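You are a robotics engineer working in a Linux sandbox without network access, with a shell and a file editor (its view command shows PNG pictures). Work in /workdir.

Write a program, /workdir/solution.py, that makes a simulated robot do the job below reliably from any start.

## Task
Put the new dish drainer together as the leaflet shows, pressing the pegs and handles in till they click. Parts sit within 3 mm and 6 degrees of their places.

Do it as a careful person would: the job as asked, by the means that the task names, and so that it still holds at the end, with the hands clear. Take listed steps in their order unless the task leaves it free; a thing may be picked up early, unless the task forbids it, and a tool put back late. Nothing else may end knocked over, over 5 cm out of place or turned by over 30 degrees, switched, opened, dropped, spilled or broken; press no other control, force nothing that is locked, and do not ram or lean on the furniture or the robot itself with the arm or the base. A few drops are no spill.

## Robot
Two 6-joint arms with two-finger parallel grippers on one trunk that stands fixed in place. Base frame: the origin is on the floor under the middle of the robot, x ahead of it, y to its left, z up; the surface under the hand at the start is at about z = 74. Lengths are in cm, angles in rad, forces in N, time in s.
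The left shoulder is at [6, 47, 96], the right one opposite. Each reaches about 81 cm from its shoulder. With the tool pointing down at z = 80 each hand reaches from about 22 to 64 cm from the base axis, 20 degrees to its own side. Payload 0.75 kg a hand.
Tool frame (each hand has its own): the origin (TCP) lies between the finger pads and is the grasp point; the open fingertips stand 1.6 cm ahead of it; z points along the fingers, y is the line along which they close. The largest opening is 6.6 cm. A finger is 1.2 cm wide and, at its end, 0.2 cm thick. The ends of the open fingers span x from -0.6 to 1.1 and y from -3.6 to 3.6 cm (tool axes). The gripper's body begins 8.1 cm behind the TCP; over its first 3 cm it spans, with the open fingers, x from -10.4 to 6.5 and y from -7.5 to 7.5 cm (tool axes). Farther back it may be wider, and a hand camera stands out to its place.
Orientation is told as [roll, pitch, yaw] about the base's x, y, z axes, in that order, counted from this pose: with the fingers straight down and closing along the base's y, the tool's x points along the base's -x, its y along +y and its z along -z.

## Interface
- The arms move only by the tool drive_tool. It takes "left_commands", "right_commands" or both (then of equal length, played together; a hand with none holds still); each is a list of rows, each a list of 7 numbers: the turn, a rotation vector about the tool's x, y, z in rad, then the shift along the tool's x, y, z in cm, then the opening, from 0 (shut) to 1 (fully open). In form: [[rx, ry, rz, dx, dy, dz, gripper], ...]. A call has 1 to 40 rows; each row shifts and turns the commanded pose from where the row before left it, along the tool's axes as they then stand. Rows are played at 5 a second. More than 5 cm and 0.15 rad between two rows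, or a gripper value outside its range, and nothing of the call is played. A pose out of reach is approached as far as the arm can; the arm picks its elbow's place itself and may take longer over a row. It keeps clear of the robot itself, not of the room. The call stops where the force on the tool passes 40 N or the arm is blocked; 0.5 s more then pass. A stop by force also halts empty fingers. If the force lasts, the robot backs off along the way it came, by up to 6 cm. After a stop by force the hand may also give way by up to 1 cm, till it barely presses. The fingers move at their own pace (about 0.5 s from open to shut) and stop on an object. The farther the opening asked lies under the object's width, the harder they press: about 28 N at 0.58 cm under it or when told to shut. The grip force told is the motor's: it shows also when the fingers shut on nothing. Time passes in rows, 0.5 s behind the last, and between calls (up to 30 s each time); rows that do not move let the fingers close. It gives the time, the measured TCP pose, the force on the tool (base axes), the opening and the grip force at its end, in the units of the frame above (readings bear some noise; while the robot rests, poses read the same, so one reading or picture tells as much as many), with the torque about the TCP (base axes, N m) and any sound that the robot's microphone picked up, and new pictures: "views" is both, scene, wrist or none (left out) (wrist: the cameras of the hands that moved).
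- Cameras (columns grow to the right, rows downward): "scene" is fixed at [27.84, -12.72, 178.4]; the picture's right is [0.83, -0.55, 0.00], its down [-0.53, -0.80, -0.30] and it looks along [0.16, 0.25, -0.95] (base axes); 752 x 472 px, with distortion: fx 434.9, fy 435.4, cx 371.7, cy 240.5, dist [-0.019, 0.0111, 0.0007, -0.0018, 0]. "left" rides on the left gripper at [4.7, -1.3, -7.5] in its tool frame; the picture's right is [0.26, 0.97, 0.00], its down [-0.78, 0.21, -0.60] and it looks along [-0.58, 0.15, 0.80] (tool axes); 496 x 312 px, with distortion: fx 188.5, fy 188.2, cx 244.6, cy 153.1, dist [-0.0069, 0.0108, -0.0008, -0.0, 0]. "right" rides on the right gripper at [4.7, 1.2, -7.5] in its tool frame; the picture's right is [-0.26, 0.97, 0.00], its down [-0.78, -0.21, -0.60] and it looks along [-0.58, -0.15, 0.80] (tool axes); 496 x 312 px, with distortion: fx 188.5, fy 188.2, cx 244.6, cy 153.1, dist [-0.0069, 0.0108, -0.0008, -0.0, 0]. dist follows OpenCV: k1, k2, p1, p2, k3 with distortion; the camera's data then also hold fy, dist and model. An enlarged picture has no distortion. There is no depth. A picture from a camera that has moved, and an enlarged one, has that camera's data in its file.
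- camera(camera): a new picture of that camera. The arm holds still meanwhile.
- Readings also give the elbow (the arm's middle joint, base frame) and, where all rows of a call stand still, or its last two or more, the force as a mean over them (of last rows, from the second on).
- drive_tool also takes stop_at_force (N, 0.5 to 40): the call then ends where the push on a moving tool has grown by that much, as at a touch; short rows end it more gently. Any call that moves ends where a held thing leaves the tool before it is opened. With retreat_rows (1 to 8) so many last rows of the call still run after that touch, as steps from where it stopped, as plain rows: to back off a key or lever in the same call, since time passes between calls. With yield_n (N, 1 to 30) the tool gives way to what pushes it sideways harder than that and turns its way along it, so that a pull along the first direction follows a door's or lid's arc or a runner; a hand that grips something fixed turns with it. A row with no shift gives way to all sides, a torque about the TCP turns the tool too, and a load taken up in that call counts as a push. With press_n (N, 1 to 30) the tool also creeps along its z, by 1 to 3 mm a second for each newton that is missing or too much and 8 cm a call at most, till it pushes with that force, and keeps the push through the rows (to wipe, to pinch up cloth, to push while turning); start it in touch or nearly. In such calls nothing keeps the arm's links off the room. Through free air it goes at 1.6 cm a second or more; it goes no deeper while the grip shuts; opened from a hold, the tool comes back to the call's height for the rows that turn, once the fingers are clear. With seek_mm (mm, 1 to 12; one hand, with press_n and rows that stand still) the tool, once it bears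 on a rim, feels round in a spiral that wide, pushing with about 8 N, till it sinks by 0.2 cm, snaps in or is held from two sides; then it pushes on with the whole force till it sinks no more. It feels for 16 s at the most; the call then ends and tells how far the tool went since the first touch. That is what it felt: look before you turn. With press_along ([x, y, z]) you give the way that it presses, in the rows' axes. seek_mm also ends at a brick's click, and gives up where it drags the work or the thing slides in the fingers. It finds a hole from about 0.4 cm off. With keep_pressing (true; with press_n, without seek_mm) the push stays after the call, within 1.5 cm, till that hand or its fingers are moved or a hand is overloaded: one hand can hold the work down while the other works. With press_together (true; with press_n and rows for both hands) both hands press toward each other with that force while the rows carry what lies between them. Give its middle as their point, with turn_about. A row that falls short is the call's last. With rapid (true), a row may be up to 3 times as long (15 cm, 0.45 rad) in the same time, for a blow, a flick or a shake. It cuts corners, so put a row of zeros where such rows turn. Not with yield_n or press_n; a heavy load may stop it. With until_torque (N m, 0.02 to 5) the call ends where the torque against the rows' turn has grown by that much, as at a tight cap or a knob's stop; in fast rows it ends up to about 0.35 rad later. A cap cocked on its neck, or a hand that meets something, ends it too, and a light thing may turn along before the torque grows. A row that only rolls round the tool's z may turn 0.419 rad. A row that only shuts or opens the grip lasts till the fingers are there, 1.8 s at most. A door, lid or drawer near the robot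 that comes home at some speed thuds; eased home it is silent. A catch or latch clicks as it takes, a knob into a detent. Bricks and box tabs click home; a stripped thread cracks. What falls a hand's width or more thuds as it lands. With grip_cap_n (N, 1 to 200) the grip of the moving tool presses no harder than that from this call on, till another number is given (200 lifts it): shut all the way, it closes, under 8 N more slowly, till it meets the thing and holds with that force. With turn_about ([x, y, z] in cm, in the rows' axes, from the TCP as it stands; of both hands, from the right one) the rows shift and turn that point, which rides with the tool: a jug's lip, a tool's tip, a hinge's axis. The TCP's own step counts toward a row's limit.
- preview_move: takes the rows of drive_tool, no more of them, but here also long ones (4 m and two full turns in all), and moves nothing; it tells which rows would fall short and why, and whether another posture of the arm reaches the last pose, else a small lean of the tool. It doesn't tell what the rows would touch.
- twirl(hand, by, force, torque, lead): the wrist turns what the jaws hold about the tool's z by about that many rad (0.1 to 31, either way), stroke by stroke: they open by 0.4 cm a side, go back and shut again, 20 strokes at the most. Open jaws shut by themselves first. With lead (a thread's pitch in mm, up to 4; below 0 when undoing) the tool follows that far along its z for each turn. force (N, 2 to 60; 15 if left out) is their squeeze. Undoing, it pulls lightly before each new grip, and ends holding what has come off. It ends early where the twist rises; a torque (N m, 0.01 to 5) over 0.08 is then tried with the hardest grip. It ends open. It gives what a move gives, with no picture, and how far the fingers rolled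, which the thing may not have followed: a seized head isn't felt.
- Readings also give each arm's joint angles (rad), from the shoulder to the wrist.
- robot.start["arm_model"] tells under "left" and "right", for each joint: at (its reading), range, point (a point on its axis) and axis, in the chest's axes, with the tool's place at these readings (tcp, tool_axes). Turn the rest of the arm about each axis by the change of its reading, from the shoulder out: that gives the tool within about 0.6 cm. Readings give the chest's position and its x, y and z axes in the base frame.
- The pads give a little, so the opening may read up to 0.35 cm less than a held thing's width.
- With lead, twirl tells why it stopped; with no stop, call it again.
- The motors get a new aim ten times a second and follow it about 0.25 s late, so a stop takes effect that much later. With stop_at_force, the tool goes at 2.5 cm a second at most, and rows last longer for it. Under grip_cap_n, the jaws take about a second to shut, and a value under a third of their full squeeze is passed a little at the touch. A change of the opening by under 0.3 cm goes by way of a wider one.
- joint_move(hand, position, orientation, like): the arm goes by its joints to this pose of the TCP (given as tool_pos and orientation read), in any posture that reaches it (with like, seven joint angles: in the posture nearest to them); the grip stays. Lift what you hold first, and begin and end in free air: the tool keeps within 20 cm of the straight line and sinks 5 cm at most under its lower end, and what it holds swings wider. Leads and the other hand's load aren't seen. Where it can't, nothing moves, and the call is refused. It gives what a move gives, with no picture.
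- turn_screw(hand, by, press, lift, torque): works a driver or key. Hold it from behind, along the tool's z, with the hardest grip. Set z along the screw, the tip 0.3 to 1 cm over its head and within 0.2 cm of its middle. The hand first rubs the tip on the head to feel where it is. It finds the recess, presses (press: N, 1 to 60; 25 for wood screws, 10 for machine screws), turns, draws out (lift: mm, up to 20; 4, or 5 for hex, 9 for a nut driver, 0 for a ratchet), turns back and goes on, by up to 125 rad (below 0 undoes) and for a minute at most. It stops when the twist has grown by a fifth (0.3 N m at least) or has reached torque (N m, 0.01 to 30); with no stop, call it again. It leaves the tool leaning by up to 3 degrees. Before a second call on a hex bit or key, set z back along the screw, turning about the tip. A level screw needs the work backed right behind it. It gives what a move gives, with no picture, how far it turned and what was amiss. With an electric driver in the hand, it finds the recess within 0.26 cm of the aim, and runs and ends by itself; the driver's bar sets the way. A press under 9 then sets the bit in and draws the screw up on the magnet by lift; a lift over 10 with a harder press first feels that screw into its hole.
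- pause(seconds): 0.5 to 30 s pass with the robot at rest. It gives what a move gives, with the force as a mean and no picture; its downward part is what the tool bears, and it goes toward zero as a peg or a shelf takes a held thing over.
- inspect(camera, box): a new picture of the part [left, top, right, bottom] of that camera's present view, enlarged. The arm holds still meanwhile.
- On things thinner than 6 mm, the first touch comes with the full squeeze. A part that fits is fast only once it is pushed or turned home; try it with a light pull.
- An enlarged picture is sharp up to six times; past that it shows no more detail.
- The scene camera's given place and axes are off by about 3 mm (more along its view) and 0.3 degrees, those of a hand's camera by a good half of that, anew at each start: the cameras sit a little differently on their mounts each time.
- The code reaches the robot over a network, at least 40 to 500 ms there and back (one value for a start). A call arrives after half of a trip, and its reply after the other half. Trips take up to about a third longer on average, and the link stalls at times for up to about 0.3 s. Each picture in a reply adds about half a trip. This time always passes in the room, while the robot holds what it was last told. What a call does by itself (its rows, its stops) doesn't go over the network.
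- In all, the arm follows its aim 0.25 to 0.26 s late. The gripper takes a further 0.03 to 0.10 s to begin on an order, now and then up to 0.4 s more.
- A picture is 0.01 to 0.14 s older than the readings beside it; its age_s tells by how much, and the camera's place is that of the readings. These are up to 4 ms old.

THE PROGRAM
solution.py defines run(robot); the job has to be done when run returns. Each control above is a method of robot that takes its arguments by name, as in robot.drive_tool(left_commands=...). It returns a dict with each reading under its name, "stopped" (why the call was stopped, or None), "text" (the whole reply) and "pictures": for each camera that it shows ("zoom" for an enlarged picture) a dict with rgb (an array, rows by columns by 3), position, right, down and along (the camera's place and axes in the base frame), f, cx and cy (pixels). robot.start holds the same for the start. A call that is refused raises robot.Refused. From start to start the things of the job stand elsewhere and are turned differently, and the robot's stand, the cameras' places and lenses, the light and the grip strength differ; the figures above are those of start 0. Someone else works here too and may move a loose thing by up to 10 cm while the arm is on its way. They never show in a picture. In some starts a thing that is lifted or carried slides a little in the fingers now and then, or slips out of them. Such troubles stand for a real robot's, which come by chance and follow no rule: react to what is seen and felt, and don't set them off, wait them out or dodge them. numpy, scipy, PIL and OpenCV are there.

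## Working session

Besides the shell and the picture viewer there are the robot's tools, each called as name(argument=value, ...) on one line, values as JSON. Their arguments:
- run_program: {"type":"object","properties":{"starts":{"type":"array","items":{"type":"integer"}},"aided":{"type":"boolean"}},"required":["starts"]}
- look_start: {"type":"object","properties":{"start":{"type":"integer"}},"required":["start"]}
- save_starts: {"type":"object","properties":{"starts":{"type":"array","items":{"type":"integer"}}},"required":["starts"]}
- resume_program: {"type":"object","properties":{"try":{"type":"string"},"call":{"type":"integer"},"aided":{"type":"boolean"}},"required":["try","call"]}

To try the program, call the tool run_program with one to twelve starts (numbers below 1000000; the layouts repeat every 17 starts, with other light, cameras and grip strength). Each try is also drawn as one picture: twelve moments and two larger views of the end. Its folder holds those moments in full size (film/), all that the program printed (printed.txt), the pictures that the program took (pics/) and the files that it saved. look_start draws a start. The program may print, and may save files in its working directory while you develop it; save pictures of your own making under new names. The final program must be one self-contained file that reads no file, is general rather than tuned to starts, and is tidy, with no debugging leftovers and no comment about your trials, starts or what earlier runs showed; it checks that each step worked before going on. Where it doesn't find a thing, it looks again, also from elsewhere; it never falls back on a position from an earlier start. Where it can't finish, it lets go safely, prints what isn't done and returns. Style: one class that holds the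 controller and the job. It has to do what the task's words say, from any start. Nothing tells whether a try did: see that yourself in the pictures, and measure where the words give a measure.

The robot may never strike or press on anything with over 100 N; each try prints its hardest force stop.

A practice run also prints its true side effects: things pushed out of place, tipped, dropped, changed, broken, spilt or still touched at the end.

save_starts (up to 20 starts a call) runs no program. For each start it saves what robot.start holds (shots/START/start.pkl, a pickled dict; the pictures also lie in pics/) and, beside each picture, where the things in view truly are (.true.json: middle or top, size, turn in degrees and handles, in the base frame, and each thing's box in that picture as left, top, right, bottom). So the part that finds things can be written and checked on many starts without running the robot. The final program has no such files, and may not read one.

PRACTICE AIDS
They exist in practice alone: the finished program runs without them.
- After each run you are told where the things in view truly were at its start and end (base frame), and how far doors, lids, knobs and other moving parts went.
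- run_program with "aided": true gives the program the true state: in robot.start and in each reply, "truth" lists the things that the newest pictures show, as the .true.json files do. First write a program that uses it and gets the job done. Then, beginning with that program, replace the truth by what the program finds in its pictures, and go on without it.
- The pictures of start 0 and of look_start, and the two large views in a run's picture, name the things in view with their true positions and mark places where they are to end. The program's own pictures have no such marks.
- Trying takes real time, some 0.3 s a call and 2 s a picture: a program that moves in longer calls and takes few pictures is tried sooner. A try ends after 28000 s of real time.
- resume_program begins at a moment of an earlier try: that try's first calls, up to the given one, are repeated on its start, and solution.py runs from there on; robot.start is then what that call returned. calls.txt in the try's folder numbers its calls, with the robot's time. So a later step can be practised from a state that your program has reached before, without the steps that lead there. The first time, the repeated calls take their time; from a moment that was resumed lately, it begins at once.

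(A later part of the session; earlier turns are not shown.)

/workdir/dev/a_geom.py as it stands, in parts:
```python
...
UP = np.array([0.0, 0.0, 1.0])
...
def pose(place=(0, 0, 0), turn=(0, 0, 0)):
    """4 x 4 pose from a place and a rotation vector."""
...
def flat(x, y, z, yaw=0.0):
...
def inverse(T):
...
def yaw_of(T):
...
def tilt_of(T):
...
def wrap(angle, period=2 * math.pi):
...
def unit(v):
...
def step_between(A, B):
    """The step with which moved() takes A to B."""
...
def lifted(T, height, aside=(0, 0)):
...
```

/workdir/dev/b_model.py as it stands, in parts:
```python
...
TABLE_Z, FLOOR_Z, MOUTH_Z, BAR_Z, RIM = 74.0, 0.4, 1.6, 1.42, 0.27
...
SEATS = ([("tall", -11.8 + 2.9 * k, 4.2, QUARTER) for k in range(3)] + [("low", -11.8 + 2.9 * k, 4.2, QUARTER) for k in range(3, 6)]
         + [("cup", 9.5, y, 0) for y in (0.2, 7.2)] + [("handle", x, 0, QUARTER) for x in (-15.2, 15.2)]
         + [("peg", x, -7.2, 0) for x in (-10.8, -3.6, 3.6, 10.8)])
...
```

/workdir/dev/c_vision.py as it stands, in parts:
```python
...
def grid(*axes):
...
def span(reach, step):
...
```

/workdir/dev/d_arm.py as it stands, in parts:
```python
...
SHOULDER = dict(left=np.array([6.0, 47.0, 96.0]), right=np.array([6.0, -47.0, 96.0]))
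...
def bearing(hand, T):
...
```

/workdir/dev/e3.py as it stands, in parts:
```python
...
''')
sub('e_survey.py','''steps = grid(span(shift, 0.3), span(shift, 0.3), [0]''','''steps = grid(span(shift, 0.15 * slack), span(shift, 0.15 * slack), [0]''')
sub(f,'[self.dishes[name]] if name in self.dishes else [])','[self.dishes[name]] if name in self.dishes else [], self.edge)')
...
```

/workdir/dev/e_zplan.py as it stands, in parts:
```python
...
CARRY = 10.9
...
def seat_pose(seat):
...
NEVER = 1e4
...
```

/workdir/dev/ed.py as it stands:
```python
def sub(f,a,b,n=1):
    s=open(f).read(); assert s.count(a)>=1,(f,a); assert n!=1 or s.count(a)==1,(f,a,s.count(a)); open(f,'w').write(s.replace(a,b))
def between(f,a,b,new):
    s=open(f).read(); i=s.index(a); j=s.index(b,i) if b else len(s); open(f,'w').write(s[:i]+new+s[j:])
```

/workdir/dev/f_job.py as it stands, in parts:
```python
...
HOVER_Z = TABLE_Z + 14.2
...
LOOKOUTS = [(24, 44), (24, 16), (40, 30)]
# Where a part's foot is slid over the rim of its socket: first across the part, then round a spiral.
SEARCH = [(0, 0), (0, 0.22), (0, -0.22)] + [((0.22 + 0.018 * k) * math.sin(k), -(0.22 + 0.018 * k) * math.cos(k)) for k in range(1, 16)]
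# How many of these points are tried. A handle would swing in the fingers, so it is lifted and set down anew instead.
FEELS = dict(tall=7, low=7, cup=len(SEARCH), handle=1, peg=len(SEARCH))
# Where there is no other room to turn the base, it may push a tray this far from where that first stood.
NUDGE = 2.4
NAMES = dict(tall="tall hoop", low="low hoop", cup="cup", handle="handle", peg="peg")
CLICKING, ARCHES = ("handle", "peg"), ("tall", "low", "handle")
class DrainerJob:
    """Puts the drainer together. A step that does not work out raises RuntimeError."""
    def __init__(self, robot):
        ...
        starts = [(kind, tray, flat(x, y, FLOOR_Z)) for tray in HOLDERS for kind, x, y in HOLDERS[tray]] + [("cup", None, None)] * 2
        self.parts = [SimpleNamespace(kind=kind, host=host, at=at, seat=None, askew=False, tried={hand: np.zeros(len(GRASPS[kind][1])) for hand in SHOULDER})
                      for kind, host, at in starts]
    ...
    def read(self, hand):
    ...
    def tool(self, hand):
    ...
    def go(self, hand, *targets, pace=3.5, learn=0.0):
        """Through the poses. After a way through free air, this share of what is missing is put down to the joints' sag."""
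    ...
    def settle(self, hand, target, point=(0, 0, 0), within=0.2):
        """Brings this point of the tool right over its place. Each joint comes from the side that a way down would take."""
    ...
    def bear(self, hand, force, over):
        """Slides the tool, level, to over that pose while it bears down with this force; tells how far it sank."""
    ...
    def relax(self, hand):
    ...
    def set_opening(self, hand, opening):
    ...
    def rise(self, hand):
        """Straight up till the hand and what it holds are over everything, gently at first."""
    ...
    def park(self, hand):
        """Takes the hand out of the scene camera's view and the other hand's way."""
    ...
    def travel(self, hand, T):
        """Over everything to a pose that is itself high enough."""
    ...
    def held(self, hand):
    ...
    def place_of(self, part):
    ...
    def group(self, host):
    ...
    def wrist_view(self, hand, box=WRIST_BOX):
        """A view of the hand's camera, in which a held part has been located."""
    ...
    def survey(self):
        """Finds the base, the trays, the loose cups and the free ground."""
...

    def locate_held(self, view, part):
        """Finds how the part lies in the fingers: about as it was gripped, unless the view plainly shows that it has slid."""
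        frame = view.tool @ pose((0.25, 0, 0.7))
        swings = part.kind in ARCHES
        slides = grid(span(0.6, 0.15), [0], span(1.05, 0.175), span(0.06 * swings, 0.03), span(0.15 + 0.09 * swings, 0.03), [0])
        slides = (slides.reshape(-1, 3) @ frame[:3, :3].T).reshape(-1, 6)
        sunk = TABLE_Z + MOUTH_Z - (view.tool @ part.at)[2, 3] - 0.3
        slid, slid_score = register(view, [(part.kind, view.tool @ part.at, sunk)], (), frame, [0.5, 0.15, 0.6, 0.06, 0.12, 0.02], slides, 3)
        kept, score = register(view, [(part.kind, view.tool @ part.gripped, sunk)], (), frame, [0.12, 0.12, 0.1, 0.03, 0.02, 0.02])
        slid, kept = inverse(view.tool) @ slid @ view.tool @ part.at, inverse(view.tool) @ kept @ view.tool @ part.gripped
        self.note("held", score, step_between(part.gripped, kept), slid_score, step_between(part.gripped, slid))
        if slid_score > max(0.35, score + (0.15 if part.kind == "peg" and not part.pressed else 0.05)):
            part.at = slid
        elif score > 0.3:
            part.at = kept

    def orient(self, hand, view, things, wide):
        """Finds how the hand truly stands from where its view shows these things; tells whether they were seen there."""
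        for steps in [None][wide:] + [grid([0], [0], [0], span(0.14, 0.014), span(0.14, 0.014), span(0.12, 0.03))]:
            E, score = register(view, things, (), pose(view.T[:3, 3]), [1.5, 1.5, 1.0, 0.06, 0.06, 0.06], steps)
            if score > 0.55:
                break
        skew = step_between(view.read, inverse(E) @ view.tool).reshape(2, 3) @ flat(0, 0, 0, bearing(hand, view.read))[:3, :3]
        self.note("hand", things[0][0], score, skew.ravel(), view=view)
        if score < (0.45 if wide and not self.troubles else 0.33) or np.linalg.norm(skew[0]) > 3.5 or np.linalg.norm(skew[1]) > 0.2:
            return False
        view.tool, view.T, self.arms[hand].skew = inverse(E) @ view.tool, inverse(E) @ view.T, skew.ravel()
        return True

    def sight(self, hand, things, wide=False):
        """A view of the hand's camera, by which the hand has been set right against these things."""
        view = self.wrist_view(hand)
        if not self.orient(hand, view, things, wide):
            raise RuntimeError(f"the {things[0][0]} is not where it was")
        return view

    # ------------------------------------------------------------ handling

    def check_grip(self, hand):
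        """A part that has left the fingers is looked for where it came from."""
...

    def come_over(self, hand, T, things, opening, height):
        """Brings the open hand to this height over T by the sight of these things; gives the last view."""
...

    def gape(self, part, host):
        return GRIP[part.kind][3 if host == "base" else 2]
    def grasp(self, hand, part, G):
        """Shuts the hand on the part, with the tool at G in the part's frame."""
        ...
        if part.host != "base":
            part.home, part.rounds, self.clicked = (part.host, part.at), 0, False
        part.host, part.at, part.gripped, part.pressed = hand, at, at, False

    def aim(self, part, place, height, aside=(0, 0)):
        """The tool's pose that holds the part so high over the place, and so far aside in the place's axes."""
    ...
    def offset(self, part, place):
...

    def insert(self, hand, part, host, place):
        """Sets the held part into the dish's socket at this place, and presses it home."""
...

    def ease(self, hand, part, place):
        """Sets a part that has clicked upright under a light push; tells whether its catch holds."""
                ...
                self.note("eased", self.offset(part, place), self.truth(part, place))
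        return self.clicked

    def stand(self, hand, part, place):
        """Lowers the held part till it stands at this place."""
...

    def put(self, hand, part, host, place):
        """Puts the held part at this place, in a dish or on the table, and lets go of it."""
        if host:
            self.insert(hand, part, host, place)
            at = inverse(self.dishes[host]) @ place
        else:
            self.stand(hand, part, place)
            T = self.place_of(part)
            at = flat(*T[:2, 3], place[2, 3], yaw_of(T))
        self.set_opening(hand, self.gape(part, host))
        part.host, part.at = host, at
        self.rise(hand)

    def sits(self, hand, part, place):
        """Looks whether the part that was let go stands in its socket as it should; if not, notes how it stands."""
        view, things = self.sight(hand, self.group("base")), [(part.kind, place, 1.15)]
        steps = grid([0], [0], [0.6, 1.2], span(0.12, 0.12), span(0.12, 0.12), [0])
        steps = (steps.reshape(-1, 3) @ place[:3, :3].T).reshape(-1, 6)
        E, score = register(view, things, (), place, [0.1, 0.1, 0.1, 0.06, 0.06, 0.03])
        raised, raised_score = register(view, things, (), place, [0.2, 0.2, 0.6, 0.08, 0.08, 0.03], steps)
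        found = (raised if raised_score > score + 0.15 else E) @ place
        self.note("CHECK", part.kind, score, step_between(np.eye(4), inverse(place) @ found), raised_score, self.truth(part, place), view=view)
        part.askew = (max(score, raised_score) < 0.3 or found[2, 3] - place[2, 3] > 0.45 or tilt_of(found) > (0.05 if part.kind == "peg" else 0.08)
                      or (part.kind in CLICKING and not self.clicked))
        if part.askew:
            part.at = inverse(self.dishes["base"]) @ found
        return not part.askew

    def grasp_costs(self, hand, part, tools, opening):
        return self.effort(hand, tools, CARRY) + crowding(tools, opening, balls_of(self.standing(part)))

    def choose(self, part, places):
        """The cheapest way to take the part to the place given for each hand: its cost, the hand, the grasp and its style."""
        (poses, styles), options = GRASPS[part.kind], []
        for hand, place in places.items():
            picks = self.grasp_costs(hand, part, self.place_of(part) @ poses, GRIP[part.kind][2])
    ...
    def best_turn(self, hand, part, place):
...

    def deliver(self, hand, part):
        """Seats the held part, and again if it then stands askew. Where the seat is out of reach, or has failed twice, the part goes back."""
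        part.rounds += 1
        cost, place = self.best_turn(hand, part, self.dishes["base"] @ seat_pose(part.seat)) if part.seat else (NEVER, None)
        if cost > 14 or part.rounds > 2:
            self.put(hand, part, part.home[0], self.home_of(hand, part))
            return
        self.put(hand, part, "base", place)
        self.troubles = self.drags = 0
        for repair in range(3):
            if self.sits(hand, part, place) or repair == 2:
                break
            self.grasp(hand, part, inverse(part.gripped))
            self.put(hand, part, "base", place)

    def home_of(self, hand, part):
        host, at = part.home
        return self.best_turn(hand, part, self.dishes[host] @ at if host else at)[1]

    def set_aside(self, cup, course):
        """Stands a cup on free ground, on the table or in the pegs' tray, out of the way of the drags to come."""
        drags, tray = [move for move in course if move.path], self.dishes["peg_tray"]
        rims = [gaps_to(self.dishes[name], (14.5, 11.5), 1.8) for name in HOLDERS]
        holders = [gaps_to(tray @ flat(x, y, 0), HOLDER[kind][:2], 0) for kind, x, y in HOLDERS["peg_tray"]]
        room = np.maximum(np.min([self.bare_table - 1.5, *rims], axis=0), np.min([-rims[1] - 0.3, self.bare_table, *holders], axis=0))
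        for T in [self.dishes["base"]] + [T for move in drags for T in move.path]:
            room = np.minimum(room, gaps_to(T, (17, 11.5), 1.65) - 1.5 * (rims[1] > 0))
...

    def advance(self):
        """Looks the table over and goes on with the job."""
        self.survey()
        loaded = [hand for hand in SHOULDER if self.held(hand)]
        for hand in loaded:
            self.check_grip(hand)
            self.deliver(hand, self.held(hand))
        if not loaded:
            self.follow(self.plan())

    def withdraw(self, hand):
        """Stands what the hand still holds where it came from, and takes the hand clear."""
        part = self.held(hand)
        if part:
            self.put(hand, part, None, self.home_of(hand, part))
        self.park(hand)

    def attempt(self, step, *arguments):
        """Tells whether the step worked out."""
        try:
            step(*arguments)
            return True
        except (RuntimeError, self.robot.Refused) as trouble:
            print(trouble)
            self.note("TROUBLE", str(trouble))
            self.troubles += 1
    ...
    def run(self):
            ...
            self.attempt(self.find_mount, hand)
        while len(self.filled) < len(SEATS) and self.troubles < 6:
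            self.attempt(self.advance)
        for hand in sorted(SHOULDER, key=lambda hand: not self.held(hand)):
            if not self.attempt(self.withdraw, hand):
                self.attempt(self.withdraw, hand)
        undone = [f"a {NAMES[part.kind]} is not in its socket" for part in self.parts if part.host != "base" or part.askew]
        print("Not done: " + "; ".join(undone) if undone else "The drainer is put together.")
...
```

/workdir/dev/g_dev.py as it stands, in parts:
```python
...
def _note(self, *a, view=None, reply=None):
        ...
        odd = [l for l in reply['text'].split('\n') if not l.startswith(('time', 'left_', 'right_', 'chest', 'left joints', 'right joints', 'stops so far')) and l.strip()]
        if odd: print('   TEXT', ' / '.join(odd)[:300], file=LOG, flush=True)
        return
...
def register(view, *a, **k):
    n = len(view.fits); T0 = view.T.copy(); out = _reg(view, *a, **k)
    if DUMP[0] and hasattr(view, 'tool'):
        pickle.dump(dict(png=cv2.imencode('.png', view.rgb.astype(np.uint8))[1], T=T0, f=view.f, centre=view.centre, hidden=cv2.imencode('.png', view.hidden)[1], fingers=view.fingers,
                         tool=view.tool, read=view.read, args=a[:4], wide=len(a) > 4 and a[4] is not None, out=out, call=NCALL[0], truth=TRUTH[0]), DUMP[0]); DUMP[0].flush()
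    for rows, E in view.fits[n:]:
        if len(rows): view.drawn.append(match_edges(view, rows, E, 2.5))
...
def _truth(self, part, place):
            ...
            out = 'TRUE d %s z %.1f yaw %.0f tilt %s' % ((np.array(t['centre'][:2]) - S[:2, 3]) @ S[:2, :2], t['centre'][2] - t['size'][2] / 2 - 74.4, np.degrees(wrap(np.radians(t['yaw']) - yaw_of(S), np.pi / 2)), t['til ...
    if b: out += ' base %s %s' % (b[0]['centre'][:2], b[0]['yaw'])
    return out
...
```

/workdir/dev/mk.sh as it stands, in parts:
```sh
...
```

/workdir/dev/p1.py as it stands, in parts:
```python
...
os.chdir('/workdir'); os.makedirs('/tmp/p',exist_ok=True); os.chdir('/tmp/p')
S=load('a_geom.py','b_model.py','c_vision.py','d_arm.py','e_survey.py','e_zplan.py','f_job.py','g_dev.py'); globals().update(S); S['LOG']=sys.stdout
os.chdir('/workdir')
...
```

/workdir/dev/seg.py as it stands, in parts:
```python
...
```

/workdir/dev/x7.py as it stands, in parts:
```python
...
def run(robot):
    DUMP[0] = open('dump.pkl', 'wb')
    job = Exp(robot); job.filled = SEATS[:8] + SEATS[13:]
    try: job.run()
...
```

```bash
cd /workdir/dev; python - <<'E'
s=open('e3.py').read()
s=s.replace("span(shift, 0.15 * slack), span(shift, 0.15 * slack), [0]","*[span(shift, max(0.3, shift / 10))] * 2, [0]")
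open('e3.py','w').write(s)
E
cat >> e3.py <<'E'
# ---- held part
between(f,'    def locate_held','    def sight(','''    def locate_held(self, view, part):
        """Finds how the part lies in the fingers.

        The first view, taken before it is lifted, shows how it was gripped. From there it may slide
        down on its way; and once it has touched something, it may have swung about the pads.
        """
        P = view.tool @ (part.at if part.gripped is None else part.gripped)
        frame, along = view.tool @ pose((0.25, 0, 0.7)), unit(np.cross(view.tool[:3, 1], P[:3, 2]))
        frame[:3, :3] = np.column_stack([along, np.cross(P[:3, 2], along), P[:3, 2]])
        ways = [GRIPPED] if part.gripped is None else [SLIDING, SWINGING][: 1 + part.touched]
        things, fits = [(part.kind, P, TABLE_Z + MOUTH_Z - P[2, 3] - 0.3)], []
        for spread, steps in ways:
            fits.append(register(view, things, (), frame, spread, (steps.reshape(-1, 3) @ frame[:3, :3].T).reshape(-1, 6), 3))
        self.note("held", *[x for E, score in fits for x in (score, step_between(np.eye(4), inverse(frame) @ E @ frame))])
        E, score = max(fits, key=lambda fit: fit[1])
        if score > 0.3:
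            part.at = inverse(view.tool) @ E @ P
        if part.gripped is None or part.touched:
            part.gripped = part.at

    def orient(self, hand, view, things, wide):
        """Finds how the hand truly stands from where its view shows these things; tells whether they were seen there."""
        frame = pose(view.tool[:3, 3])
        E, score = (None, -1) if wide else register(view, things, (), frame, NEARLY_KNOWN)
        if score < 0.55:
            steps = grid([0], [0], [0], span(0.14, 0.014), span(0.14, 0.014), span(0.12, 0.03))
            steps[:, :3] = np.cross(steps[:, 3:], frame[:3, 3] - view.T[:3, 3])
            other, other_score = register(view, things, (), frame, ROUGHLY_KNOWN, steps)
            if other_score > score + 0.1:
                E, score = other, other_score
        skew = step_between(view.read, inverse(E) @ view.tool).reshape(2, 3) @ flat(0, 0, 0, bearing(hand, view.read))[:3, :3]
        self.note("hand", things[0][0], score, skew.ravel(), view=view)
        if score < (0.45 if wide and not self.troubles else 0.33) or np.linalg.norm(skew[0]) > 3.5 or np.linalg.norm(skew[1]) > 0.2:
            return False
        view.tool, view.T, self.arms[hand].skew = inverse(E) @ view.tool, inverse(E) @ view.T, skew.ravel()
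        return True

''')
sub(f,'''# Where a part's foot is slid''','''# How far a view may correct the hand's pose (shift, turn): after a short way, and after a long one.
NEARLY_KNOWN, ROUGHLY_KNOWN = [0.08, 0.08, 0.04, 0.004, 0.004, 0.006], [1.0, 1.0, 0.3, 0.05, 0.05, 0.06]
# The ways in which a held part may lie (along it, across it, up): how far it may be off, and the steps to try.
GRIPPED = [0.12, 0.12, 0.1, 0.03, 0.015, 0.015], np.zeros((1, 6))
SLIDING = [0.01, 0.12, 0.5, 0.04, 0.004, 0.008], grid([0], [0], np.arange(-1.3, 0.5, 0.1), span(0.06, 0.03), [0], [0])
SWINGING = [0.01, 0.12, 0.03, 0.06, 0.12, 0.008], grid([0], [0], [0], span(0.12, 0.03), span(0.24, 0.02), [0])
# Where a part's foot is slid''')
sub(f,'''        part.host, part.at, part.gripped, part.pressed = hand, at, at, False
''','''        part.host, part.at, part.grasp, part.gripped, part.touched = hand, at, G, None, False
        self.wrist_view(hand)
''')
between(f,'    def insert(','    def ease(','''    def seen_offset(self, hand, part, host, place):
        self.sight(hand, self.group(host))
        self.note("seen", self.offset(part, place), self.truth(part, place))
        return self.offset(part, place)

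    def insert(self, hand, part, host, place):
        """Brings the held part over the dish's socket at this place, and sets it in."""
        if self.offset(part, place)[2] > 2 or math.hypot(*self.offset(part, place)[:2]) > 2:
            self.travel(hand, self.aim(part, place, CARRY))
            self.sight(hand, self.group(host), wide=True)
            self.go(hand, self.aim(part, place, CARRY), self.aim(part, place, 3.0), pace=1.5, learn=0.5)
        for attempt in range(8 if FEELS[part.kind] == 1 else 4):
            if self.offset(part, place)[2] < 2:
                self.relax(hand)
                self.go(hand, lifted(self.tool(hand), 2.8 - self.offset(part, place)[2]), pace=0.5)
            middle = 0.6 * np.array(SEARCH[max(0, attempt - 1)]) if FEELS[part.kind] == 1 else np.array([0.2 * wrap(attempt, 3), 0])
            self.sight(hand, self.group(host))
            for _ in range(2):
                self.settle(hand, self.aim(part, place, 1.75, middle), part.at[:3, 3], 0.12)
                here = self.seen_offset(hand, part, host, place)
                if math.dist(here[:2], middle) < 0.15 and here[2] > 1.4:
                    break
            self.note("over", attempt, self.offset(part, place), self.truth(part, place))
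            if self.feel_in(hand, part, host, place, middle):
                self.note("RESULT", part.kind, attempt)
                return
        raise RuntimeError(f"the {part.kind} does not go in")

    def feel_in(self, hand, part, host, place, middle):
        """Lowers the part and slides it over the socket's rim till it sinks in; tells whether it then stands in the socket."""
        drift, level = np.zeros(2), None
        self.go(hand, self.aim(part, place, 0.8, middle), pace=0.3)
        part.touched = True
        self.note("down", self.offset(part, place), self.truth(part, place))
        for aside in middle + SEARCH[:FEELS[part.kind]]:
            for _ in range(3):
                sunk = self.bear(hand, 3, self.aim(part, place, 0, aside - drift))
                here = self.offset(part, place)
                self.note("touch", aside, here, self.truth(part, place))
                if sunk < 0.1 or here[2] < 0.7:
                    break
            if part.kind in ARCHES and not self.clicked:
                here = self.seen_offset(hand, part, host, place)
            if level is None:
                level = math.inf if part.kind == "peg" else max(0.8, here[2] - 0.3)
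            if self.clicked or here[2] < level or self.one_end_in(part, here):
                if self.press_home(hand, part, host, place, aside):
                    return True
                here = self.offset(part, place)
                level = here[2] - 0.25
            if np.abs(here[3:5]).max() > 0.1 or math.hypot(*here[:2]) > 0.9:
                return False
            drift = np.clip(drift + 0.5 * (here[:2] - aside), -0.3, 0.3)
        return False

    def one_end_in(self, part, here):
        """Whether the bar of a part at this offset dips into the socket with one end, while the other lies on the socket's end."""
        return part.kind in ARCHES and 0.3 < here[2] < 1.1 and 0.04 < abs(here[4]) < 0.2 and here[0] * here[4] < 0

    def rock_in(self, hand, part, place, here):
        """Slides such a part till its low end meets the socket's wall, and sets it level there."""
        against = math.copysign(0.35, here[4])
        self.bear(hand, 2, lifted(self.tool(hand), 0, place[:2, 0] * (against - here[0])))
        self.note("slid", self.offset(part, place), self.truth(part, place))
        self.go(hand, self.aim(part, place, 0.3, (against, 0)), pace=0.25)
        self.note("rocked", self.offset(part, place), self.truth(part, place))

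    def press_home(self, hand, part, host, place, aside=(0, 0)):
        """Presses the part down till it clicks or is seen on the socket's floor; tells whether it is at least deep enough to stand alone."""
        clicks, here = part.kind in CLICKING and host == "base", self.offset(part, place)
        part.touched = True
        for force in (6, 9, 12, 15, 18) if clicks else (4, 6, 8):
            if self.ease(hand, part, place):
                return True
            if self.one_end_in(part, here):
                self.rock_in(hand, part, place, here)
                aside = (0, 0)
            elif not clicks and here[2] > 0.2:
                self.go(hand, self.aim(part, place, max(-0.1, here[2] - 0.6), aside), pace=0.25)
            self.bear(hand, force, self.aim(part, place, 0, aside))
            self.note("push", force, self.offset(part, place), self.truth(part, place))
            if not self.clicked:
                here = self.seen_offset(hand, part, host, place)
                astray = here[2] > 0.9 or abs(here[3]) > 0.12 or math.hypot(*here[:2]) > 0.9
                if (not clicks and here[2] < 0.3) or (astray and not self.one_end_in(part, here)):
                    break
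        return self.ease(hand, part, place) or (here[2] < 0.75 and abs(here[1]) < 0.4 and abs(here[0]) < 1.5)

''')
between(f,'    def put(','    def grasp_costs','''    def put(self, hand, part, host, place):
        """Puts the held part at this place, in a dish or on the table, and lets go of it."""
        if host:
            self.insert(hand, part, host, place)
            self.let_go(hand, part, host, inverse(self.dishes[host]) @ place)
        else:
            self.stand(hand, part, place)
            T = self.place_of(part)
            self.let_go(hand, part, None, flat(*T[:2, 3], place[2, 3], yaw_of(T)))

    def let_go(self, hand, part, host, at):
        self.relax(hand)
        before = self.tool(hand)
        self.set_opening(hand, self.gape(part, host))
        self.note("opened", step_between(np.eye(4), inverse(before) @ self.tool(hand)), self.state[hand + "_opening"])
        part.host, part.at = host, at
        self.rise(hand)
        self.note("risen", step_between(before, self.tool(hand)))

    def sits(self, hand, part, place):
        """Looks whether the part that was let go stands in its socket as it should; if not, notes how it stands."""
        view, things, top = self.sight(hand, self.group("base")), [(part.kind, place, 1.15)], place @ pose(GRIP[part.kind][0] * UP)
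        steps = grid(span(0.4, 0.4), [0], [0.3, 0.6, 1.2], span(0.12, 0.06), span(0.12, 0.06), [0])
        steps = (steps.reshape(-1, 3) @ place[:3, :3].T).reshape(-1, 6)
        E, score = register(view, things, (), place, [0.1, 0.1, 0.1, 0.06, 0.06, 0.03])
        raised, raised_score = register(view, things, (), top, [0.5, 0.5, 0.6, 0.08, 0.08, 0.03], steps)
        found = (raised if raised_score > score + 0.15 else E) @ place
        self.note("CHECK", part.kind, score, step_between(np.eye(4), inverse(place) @ found), raised_score, self.truth(part, place), view=view)
        part.askew = (max(score, raised_score) < 0.3 or found[2, 3] - place[2, 3] > 0.35 or tilt_of(found) > (0.05 if part.kind == "peg" else 0.07)
                      or (part.kind in CLICKING and not self.clicked))
        if part.askew:
            part.at = inverse(self.dishes["base"]) @ found
        return not part.askew

''')
sub(f,'''        for repair in range(3):
            if self.sits(hand, part, place) or repair == 2:
                break
            self.grasp(hand, part, inverse(part.gripped))
            self.put(hand, part, "base", place)
''','''        for repair in range(5):
            if self.sits(hand, part, place) or repair == 4:
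                break
            self.mend(hand, part, place, repair % 2)

    def mend(self, hand, part, place, anew):
        """Takes hold of a part that stands askew and presses it home where it is. One that stands high may be set in anew instead."""
        self.grasp(hand, part, part.grasp)
        high = self.offset(part, place)[2] > 0.35 and not self.clicked
        if not (high and anew) and (self.press_home(hand, part, "base", place) or not high):
            self.let_go(hand, part, "base", inverse(self.dishes["base"]) @ place)
        else:
            self.put(hand, part, "base", place)
''')
sub(f,'''        return self.clicked

    def stand(''','''        return self.clicked

    def stand(''')
sub(f,'FEELS = dict(tall=7, low=7,','FEELS = dict(tall=3, low=3,')
sub('g_dev.py',"if odd: print('   TEXT',","if odd: print('   TEXT', NCALL[0],")
E
python e3.py; grep -n "part.pressed\|\.gripped" f_job.py
```

```text
298:        P = view.tool @ (part.at if part.gripped is None else part.gripped)
301:        ways = [GRIPPED] if part.gripped is None else [SLIDING, SWINGING][: 1 + part.touched]
309:        if part.gripped is None or part.touched:
310:            part.gripped = part.at
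380:        part.host, part.at, part.grasp, part.gripped, part.touched = hand, at, G, None, False
```

```bash
cd /workdir/dev; cat > e4.py <<'E'
from ed import *
f='f_job.py'
sub(f,'''        if self.offset(part, place)[2] > 2 or math.hypot(*self.offset(part, place)[:2]) > 2:
''','''        if np.linalg.norm(self.offset(part, place)[:3]) > 2:
''')
between(f,'    def rock_in(','    def press_home(','''    def rock_in(self, hand, part, place, here):
        """Slides such a part till its low end meets the socket's wall and sets it level there; tells where it then lies."""
        side = np.sign(here[4])
        self.bear(hand, 2, lifted(self.tool(hand), 0, place[:2, 0] * (0.55 * side - here[0])))
        self.note("slid", self.offset(part, place), self.truth(part, place))
        self.go(hand, self.aim(part, place, 0.3, (0.45 * side, 0)), pace=0.25)
        self.note("rocked", self.offset(part, place), self.truth(part, place))
        return 0.2 * side, 0

''')
sub(f,'''                self.rock_in(hand, part, place, here)
                aside = (0, 0)
''','''                aside = self.rock_in(hand, part, place, here)
''')
sub(f,'''        return self.ease(hand, part, place) or (here[2] < 0.75 and abs(here[1]) < 0.4 and abs(here[0]) < 1.5)
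''','''        return self.ease(hand, part, place) or self.stands_in(part, place)

    def stands_in(self, part, place):
        """Whether the part is so deep in the socket at this place that it would stand alone."""
        return self.clicked or (np.abs(self.offset(part, place)[:3]) < (1.5, 0.4, 0.75)).all()
''')
sub(f,'''tells whether it is at least deep enough to stand alone."""''','''tells whether it stands in the socket."""''')
between(f,'    def sits(','    def grasp_costs','''    def sits(self, hand, part):
        """Looks whether the part that was let go stands in its socket as it should; if not, notes how it stands."""
        place = self.dishes["base"] @ part.goal
        view, things, top = self.sight(hand, self.group("base")), [(part.kind, place, 1.15)], place @ pose(GRIP[part.kind][0] * UP)
        steps = grid(span(0.4, 0.4), [0], [0.3, 0.6, 1.2], span(0.12, 0.06), span(0.12, 0.06), [0])
        steps = (steps.reshape(-1, 3) @ place[:3, :3].T).reshape(-1, 6)
        E, score = register(view, things, (), place, [0.1, 0.1, 0.1, 0.06, 0.06, 0.03])
        raised, raised_score = register(view, things, (), top, [0.5, 0.5, 0.6, 0.08, 0.08, 0.03], steps)
        found = (raised if raised_score > score + 0.15 else E) @ place
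        self.note("CHECK", part.kind, score, step_between(np.eye(4), inverse(place) @ found), raised_score, self.truth(part, place), view=view)
        part.sure = (max(score, raised_score) > 0.3 and found[2, 3] - place[2, 3] < 0.35 and tilt_of(found) < (0.05 if part.kind == "peg" else 0.07)
                     and (self.clicked or part.kind not in CLICKING))
        part.at = part.goal if part.sure else inverse(self.dishes["base"]) @ found
        return part.sure

''')
between(f,'    def deliver(','    def home_of','''    def deliver(self, hand, part):
        """Seats the held part. Where the seat is out of reach, or has failed twice, the part goes back."""
        part.rounds += 1
        cost, place = self.best_turn(hand, part, self.dishes["base"] @ seat_pose(part.seat)) if part.seat else (NEVER, None)
        if cost > 14 or part.rounds > 2:
            self.put(hand, part, part.home[0], self.home_of(hand, part))
            return
        part.goal = inverse(self.dishes["base"]) @ place
        self.put(hand, part, "base", place)
        self.troubles = self.drags = 0
        self.confirm(part)

    def confirm(self, part):
        """Makes sure that a part on the base sits right. If not, it is pressed home where it stands, or by turns set in anew."""
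        hand, place = part.hand, self.dishes["base"] @ part.goal
        if self.arms[hand].parked:
            self.hover(hand, place @ part.grasp, self.group("base"))
        while not self.sits(hand, part) and part.repairs < REPAIRS:
            part.repairs += 1
            self.grasp(hand, part, part.grasp)
            high = self.offset(part, place)[2] > 0.35 and not self.clicked
            if (high and part.repairs % 2 == 0) or (not self.press_home(hand, part, "base", place) and high):
                self.insert(hand, part, "base", place)
            self.let_go(hand, part, "base", part.goal)

''')
between(f,'    def come_over(','    def gape(','''    def hover(self, hand, T, things):
        """Brings the empty hand high over T and sets it right by the sight of these things; gives that pose."""
        high = lifted(T, HOVER_Z - T[2, 3])
        self.travel(hand, high)
        self.sight(hand, things, wide=True)
        return high

    def come_over(self, hand, T, things, opening, height):
        """Brings the open hand to this height over T by the sight of these things; gives the last view."""
        self.rise(hand)
        self.arms[hand].opening = opening
        self.go(hand, self.hover(hand, T, things), lifted(T, height), pace=1.6, learn=0.5)
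        return self.sight(hand, things)

''')
sub(f,'''            part.home, part.rounds, self.clicked = (part.host, part.at), 0, False
''','''            part.home, part.hand, part.goal, part.rounds, self.clicked = (part.host, part.at), hand, None, 0, False
''')
sub(f,'seat=None, askew=False, tried','seat=None, sure=False, repairs=0, tried')
sub(f,'''NAMES = dict(''','''# So often a part that stands askew is taken hold of again.
REPAIRS = 4
NAMES = dict(''')
between(f,'    def advance(','    def withdraw(','''    def advance(self):
        """Looks the table over and goes on with the job."""
        for hand in SHOULDER:
            self.leave_seated(hand)
        self.survey()
        loaded = [hand for hand in SHOULDER if self.held(hand)]
        for hand in loaded:
            self.check_grip(hand)
            self.deliver(hand, self.held(hand))
        for part in self.doubtful():
            part.repairs += 1
            self.confirm(part)
        if not loaded and len(self.filled) < len(SEATS):
            self.follow(self.plan())

    def doubtful(self):
        return [part for part in self.parts if part.host == "base" and not part.sure and part.repairs < REPAIRS]

    def leave_seated(self, hand):
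        """Lets go of a part that stands in its socket, for a pull on it could lift the base."""
        part = self.held(hand)
        if part and part.goal is not None and self.stands_in(part, self.dishes["base"] @ part.goal):
            self.let_go(hand, part, "base", part.goal)

''')
between(f,'    def withdraw(','    def attempt(','''    def withdraw(self, hand, gently):
        """Takes the hand clear. What it still holds is stood where it came from or, failing that, laid down there."""
        self.leave_seated(hand)
        part = self.held(hand)
        if part:
            if not gently:
                part.at = inverse(part.grasp)
            self.put(hand, part, None, self.home_of(hand, part))
        self.park(hand)

''')
sub(f,'''        while len(self.filled) < len(SEATS) and self.troubles < 6:''','''        while (len(self.filled) < len(SEATS) or self.doubtful()) and self.troubles < 6:''')
sub(f,'''            if not self.attempt(self.withdraw, hand):
                self.attempt(self.withdraw, hand)
''','''            if not self.attempt(self.withdraw, hand):
                self.attempt(self.withdraw, hand)
''')
between(f,'    def withdraw(','    def attempt(','''    def withdraw(self, hand):
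        """Stands what the hand still holds where it came from, and takes the hand clear."""
        self.leave_seated(hand)
        part = self.held(hand)
        if part:
            if tilt_of(part.at @ part.grasp) > 0.3:
                part.at = part.gripped = inverse(part.grasp)
            self.put(hand, part, None, self.home_of(hand, part))
        self.park(hand)

''')
sub(f,'''if part.host != "base" or part.askew]''','''if not part.sure]''')
sub(f,'''is not in its socket"''','''does not sit in its socket"''')
E
python e4.py; grep -n "askew" f_job.py; cd ..; python dev/seg.py peg 'runs/029_start4[068]' 9 'touch|push|TEXT' | head -50 | cut -c1-120
```

```text
22:# So often a part that stands askew is taken hold of again.
start40 744/338 touch [0. 0.] [-0.06 0.02 0.74 | -0.0 0.0 0.2] d [-0.01 0.03] z 0.9 yaw 0 tilt 1
  746/339 touch [0. 0.] [-0.04 0.02 0.64 | 0.1 0.0 0.0] d [-0.01 0.03] z 0.8 yaw 0 tilt 1
  748/340 push 6 [-0.05 -0.05 0.43 | -0.0 0.1 0.1] d [-0.01 0.03] z 0.7 yaw 0 tilt 1
  749/341 push 9 [-0.08 -0.07 0.26 | -0.2 0.0 0.2] d [ 0.01 -0.07] z 0.5 yaw 0 tilt 1
  TEXT heard: snap
  751/342 push 12 [-0.10 -0.12 -0.16 | -0.3 0.2 0.2] d [-0.09 -0.08] z 0.1 yaw 0 tilt 1
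start40 789/362 touch [0. 0.] [0.11 0.00 0.81 | -0.0 0.0 -0.2] d [0.01 0.05] z 1.0 yaw -1 tilt 1
  790/363 push 6 [0.21 -0.05 0.48 | -0.1 -0.4 0.1] d [0.01 0.05] z 0.7 yaw -1 tilt 0
  792/364 push 9 [0.23 -0.05 0.32 | -0.0 -0.3 0.1] d [0.1 0.01] z 0.5 yaw -1 tilt 0
  TEXT heard: snap
  794/365 push 12 [0.36 -0.10 -0.14 | -0.3 -0.5 0.0] d [0.1 0.01] z 0.1 yaw -1 tilt 1
start40 833/385 touch [0. 0.] [-0.12 -0.03 0.79 | -0.1 0.2 0.0] d [-0.09 -0.07] z 1.0 yaw 0 tilt 1
  835/386 touch [0. 0.] [-0.14 -0.04 0.67 | -0.1 0.4 0.0] d [-0.09 -0.07] z 0.9 yaw 0 tilt 1
  837/387 push 6 [-0.20 -0.02 0.34 | -0.1 0.5 -0.1] d [-0.09 -0.07] z 0.5 yaw 0 tilt 2
  TEXT heard: snap
  839/388 push 9 [-0.34 -0.03 -0.11 | -0.2 0.8 0.0] d [-0.23 -0.05] z 0.1 yaw 0 tilt 3
start40 879/409 touch [0. 0.] [-0.20 -0.01 0.85 | -0.0 0.3 0.2] d [-0.12 0.09] z 1.0 yaw 0 tilt 2
  881/410 touch [0. 0.] [-0.28 -0.01 0.62 | 0.0 0.4 0.2] d [-0.2 0.03] z 0.8 yaw 0 tilt 3
  883/411 push 6 [-0.13 -0.04 0.36 | -0.0 0.2 0.1] d [-0.06 0.01] z 0.5 yaw 0 tilt 2
  TEXT heard: snap
  885/412 push 9 [-0.25 -0.02 -0.07 | 0.1 0.6 0.1] d [-0.2 0.03] z 0.1 yaw 0 tilt 3
start46 826/324 touch [0. 0.] [0.01 0.03 0.86 | 0.2 0.0 -0.3] d [-0.12 -0.05] z 1.0 yaw 0 tilt 1
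  828/325 touch [0. 0.] [0.03 0.01 0.67 | 0.2 -0.1 -0.1] d [-0.12 -0.05] z 0.8 yaw 1 tilt 1
  831/326 push 6 [0.00 0.02 0.45 | 0.0 0.1 -0.1] d [-0.12 -0.05] z 0.5 yaw 1 tilt 1
  TEXT heard: snap
  832/327 push 9 [-0.16 -0.03 0.01 | 0.2 0.5 -0.1] d [-0.2 -0.11] z 0.1 yaw 1 tilt 2
start46 883/348 touch [0. 0.] [0.21 0.02 0.81 | 0.2 -0.1 0.2] d [-0.14 0.05] z 1.0 yaw 1 tilt 1
  885/349 touch [0. 0.] [0.17 -0.01 0.67 | 0.1 -0.1 0.1] d [-0.14 0.05] z 0.9 yaw 1 tilt 1
  887/350 push 6 [0.17 0.01 0.35 | 0.2 -0.1 0.1] d [-0.14 0.05] z 0.6 yaw 1 tilt 1
  TEXT heard: snap
  889/351 push 9 [0.18 0.00 -0.14 | 0.2 -0.2 0.1] d [-0.14 0.05] z 0.1 yaw 1 tilt 2
start46 939/372 touch [0. 0.] [0.01 -0.06 0.66 | 0.0 -0.0 -0.1] d [-0.01 -0.06] z 0.8 yaw 0 tilt 1
  941/373 push 6 [-0.06 -0.06 0.38 | -0.1 0.3 -0.3] d [-0.01 -0.06] z 0.6 yaw 0 tilt 1
  TEXT heard: snap
  943/374 push 9 [-0.22 -0.09 -0.08 | -0.2 0.5 -0.3] d [-0.1 -0.02] z 0.1 yaw 1 tilt 2
start46 987/395 touch [0. 0.] [0.02 -0.06 0.75 | -0.1 -0.1 -0.2] d [-0.02 -0.01] z 0.9 yaw 0 tilt 2
  989/396 touch [0. 0.] [-0.02 -0.07 0.52 | -0.0 -0.0 -0.2] d [-0.02 -0.01] z 0.7 yaw 0 tilt 2
  990/397 push 6 [-0.04 -0.07 0.33 | -0.1 0.1 0.2] d [-0.02 -0.01] z 0.5 yaw 0 tilt 2
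  TEXT heard: snap
  992/398 push 9 [-0.20 -0.06 -0.05 | -0.0 0.3 -0.2] d [-0.11 -0.07] z 0.1 yaw -1 tilt 3
start48 724/356 touch [0. 0.] [-0.16 0.04 0.72 | 0.0 0.2 -0.2] d [-0. -0.08] z 0.9 yaw 0 tilt 1
  726/357 touch [0. 0.] [-0.09 0.03 0.45 | 0.0 0.1 -0.1] d [ 0.05 -0. ] z 0.7 yaw 0 tilt 1
  727/358 push 6 [-0.09 0.03 0.38 | -0.1 0.2 -0.1] d [ 0.05 -0. ] z 0.6 yaw 0 tilt 1
  TEXT heard: snap
  729/359 push 9 [-0.39 0.03 -0.13 | -0.2 0.8 -0.1] d [-0.09 -0.03] z 0.1 yaw 1 tilt 3
start48 769/381 touch [0. 0.] [-0.06 -0.13 0.76 | -0.3 0.1 0.0] d [-0.14 0.03] z 1.0 yaw -1 tilt 1
  771/382 touch [0. 0.] [-0.06 -0.12 0.64 | -0.3 0.0 0.2] d [-0.14 0.03] z 0.9 yaw 0 tilt 2
  773/383 push 6 [-0.05 -0.13 0.43 | -0.1 0.1 -0.1] d [-0.2 -0.05] z 0.6 yaw -1 tilt 2
  774/384 push 9 [-0.14 -0.14 0.28 | -0.3 0.3 0.0] d [-0.28 0. ] z 0.5 yaw -1 tilt 2
  TEXT heard: snap
```

```bash
cd /workdir/dev; cat > e5.py <<'E'
from ed import *
f='f_job.py'
sub(f,'''        if self.arms[hand].parked:
            self.hover(''','''        if math.dist(self.tool(hand)[:2, 3], (place @ part.grasp)[:2, 3]) > 3:
            self.hover(''')
sub(f,'''            if not self.clicked:
                here = self.seen_offset(hand, part, host, place)
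                astray''','''            if not self.clicked and (part.kind != "peg" or force > 9):
                here = self.seen_offset(hand, part, host, place)
                astray''')
between('g_dev.py',"    if DUMP[0] and hasattr(view, 'tool'):","    for rows, E in view.fits[n:]","")
sub('g_dev.py',"""    if b: out += ' base %s %s'""","""    if part is not None and c and b: dump('eval', kind=part.kind, place=place, read=self.read(part.hand), base=self.dishes['base'], tb=self._tb, t=t, est=self.offset(part, place), held=part.host in SHOULDER)
    if b: out += ' base %s %s'""")
open('g_dev.py','a').write('''
def dump(ev, **k):
    if DUMP[0]: pickle.dump(dict(ev=ev, call=NCALL[0], **k), DUMP[0]); DUMP[0].flush()
_look = DrainerJob.look
def look(self, camera, box=None):
    v = _look(self, camera, box)
    if DUMP[0] and camera != 'scene':
        a = self.arms[camera]; p = self.held(camera)
        dump('view', hand=camera, png=cv2.imencode('.webp', v.rgb.astype(np.uint8), [cv2.IMWRITE_WEBP_QUALITY, 101])[1], T=v.T.copy(), f=v.f, centre=v.centre, told=a.told_mount, mount=a.mount, skew=a.skew.copy(),
             opening=self.state[camera + '_opening'], part=p and dict(kind=p.kind, at=p.at, gripped=p.gripped, touched=p.touched), truth=TRUTH[0])
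    return v
DrainerJob.look = look
_orient = DrainerJob.orient
def orient(self, hand, view, things, wide):
    dump('orient', things=things, wide=wide); return _orient(self, hand, view, things, wide)
DrainerJob.orient = orient
_n0 = DrainerJob.note
def note(self, *a, **k):
    if a[0]: dump('note', tag=a[0], args=[x for x in a[1:] if isinstance(x, (str, float, int, np.ndarray))], reads={h: self.read(h) for h in SHOULDER})
    _n0(self, *a, **k)
DrainerJob.note = note
_grasp = DrainerJob.grasp
def grasp(self, hand, part, G):
    dump('grasp', hand=hand, kind=part.kind, P=self.place_of(part), G=G, host=part.host); return _grasp(self, hand, part, G)
DrainerJob.grasp = grasp
''')
open('x8.py','w').write("DUMP[0] = open('dump.pkl', 'wb')\n")
E
python e5.py; cd ..; sh dev/mk.sh x8.py; cat dev/build.py; sed -n '/    def insert/,/    def stand(/p' dev/f_job.py | head -5; df -h /workdir | tail -1
```

```text
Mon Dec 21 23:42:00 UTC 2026
import sys,os
HERE=os.path.dirname(os.path.abspath(__file__))
open('/workdir/solution.py','w').write(''.join(open(os.path.join(HERE,n)).read() for n in sys.argv[1:]))
    def insert(self, hand, part, host, place):
        """Brings the held part over the dish's socket at this place, and sets it in."""
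        if np.linalg.norm(self.offset(part, place)[:3]) > 2:
            self.travel(hand, self.aim(part, place, CARRY))
            self.sight(hand, self.group(host), wide=True)
/dev/vda        252G  3.0G   79G   4% /
```

```bash
cd /workdir; cat > dev/lint.py <<'E'
import ast,sys,builtins,re
src=open('/workdir/solution.py').read(); tree=ast.parse(src)
glob={n.id for s in tree.body for n in ast.walk(s) if isinstance(n,ast.Name) and isinstance(n.ctx,ast.Store) and not isinstance(s,(ast.FunctionDef,ast.ClassDef))}
for s in tree.body:
    if isinstance(s,(ast.FunctionDef,ast.ClassDef)): glob.add(s.name)
    if isinstance(s,(ast.Import,ast.ImportFrom)): glob|={(a.asname or a.name).split('.')[0] for a in s.names}
funcs=[s for s in tree.body if isinstance(s,ast.FunctionDef)]+[m for s in tree.body if isinstance(s,ast.ClassDef) for m in s.body if isinstance(m,ast.FunctionDef)]
for f in funcs:
    st={n.id for n in ast.walk(f) if isinstance(n,ast.Name) and isinstance(n.ctx,ast.Store)}
    args={a.arg for n in ast.walk(f) if isinstance(n,ast.arguments) for a in n.args+n.kwonlyargs+[x for x in(n.vararg,n.kwarg) if x]}
    inner={n.name for n in ast.walk(f) if isinstance(n,ast.FunctionDef)}|{n.name for n in ast.walk(f) if isinstance(n,ast.ExceptHandler)}
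    ld={n.id for n in ast.walk(f) if isinstance(n,ast.Name) and isinstance(n.ctx,ast.Load)}
    for u in ld-st-args-inner-glob-set(dir(builtins)): print('undefined',u,'in',f.name)
    for u in (st|args)-ld-{'_','self'}: print('unused',u,'in',f.name)
allld={n.id for n in ast.walk(tree) if isinstance(n,ast.Name) and isinstance(n.ctx,ast.Load)}
print('unused globals',glob-allld-{'run'})
ald={n.attr for n in ast.walk(tree) if isinstance(n,ast.Attribute) and isinstance(n.ctx,ast.Load)}
meth={m.name:m for s in tree.body if isinstance(s,ast.ClassDef) for m in s.body if isinstance(m,ast.FunctionDef)}
print('unused methods',set(meth)-ald)
ast_={n.attr for n in ast.walk(tree) if isinstance(n,ast.Attribute) and isinstance(n.ctx,ast.Store)}|{k.arg for n in ast.walk(tree) if isinstance(n,ast.Call) and getattr(n.func,'id','')=='SimpleNamespace' for k in n.keywords}
print('unread attrs',ast_-ald)
print('unknown attrs',{(n.value.id,n.attr) for n in ast.walk(tree) if isinstance(n,ast.Attribute) and getattr(n.value,'id','') in('self','part','arm','view','p','cup','move') and n.attr not in ast_|set(meth)})
fd={f.name:f for f in tree.body if isinstance(f,ast.FunctionDef)}
for n in ast.walk(tree):
    if isinstance(n,ast.Call) and not any(isinstance(a,ast.Starred) for a in n.args):
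        if isinstance(n.func,ast.Attribute) and getattr(n.func.value,'id','')=='self' and n.func.attr in meth: f=meth[n.func.attr]; k=1
        elif getattr(n.func,'id','') in fd: f=fd[n.func.id]; k=0
        else: continue
        c=len(n.args)+len(n.keywords)+k; a=f.args
        if c<len(a.args)-len(a.defaults) or (c>len(a.args) and not a.vararg and not a.kwarg): print('arity',f.name,n.lineno)
E
python dev/lint.py
```

```text
unused T0 in register
unused globals {'_', 'true_survey'}
unused methods {'__init__'}
unread attrs set()
unknown attrs set()
```

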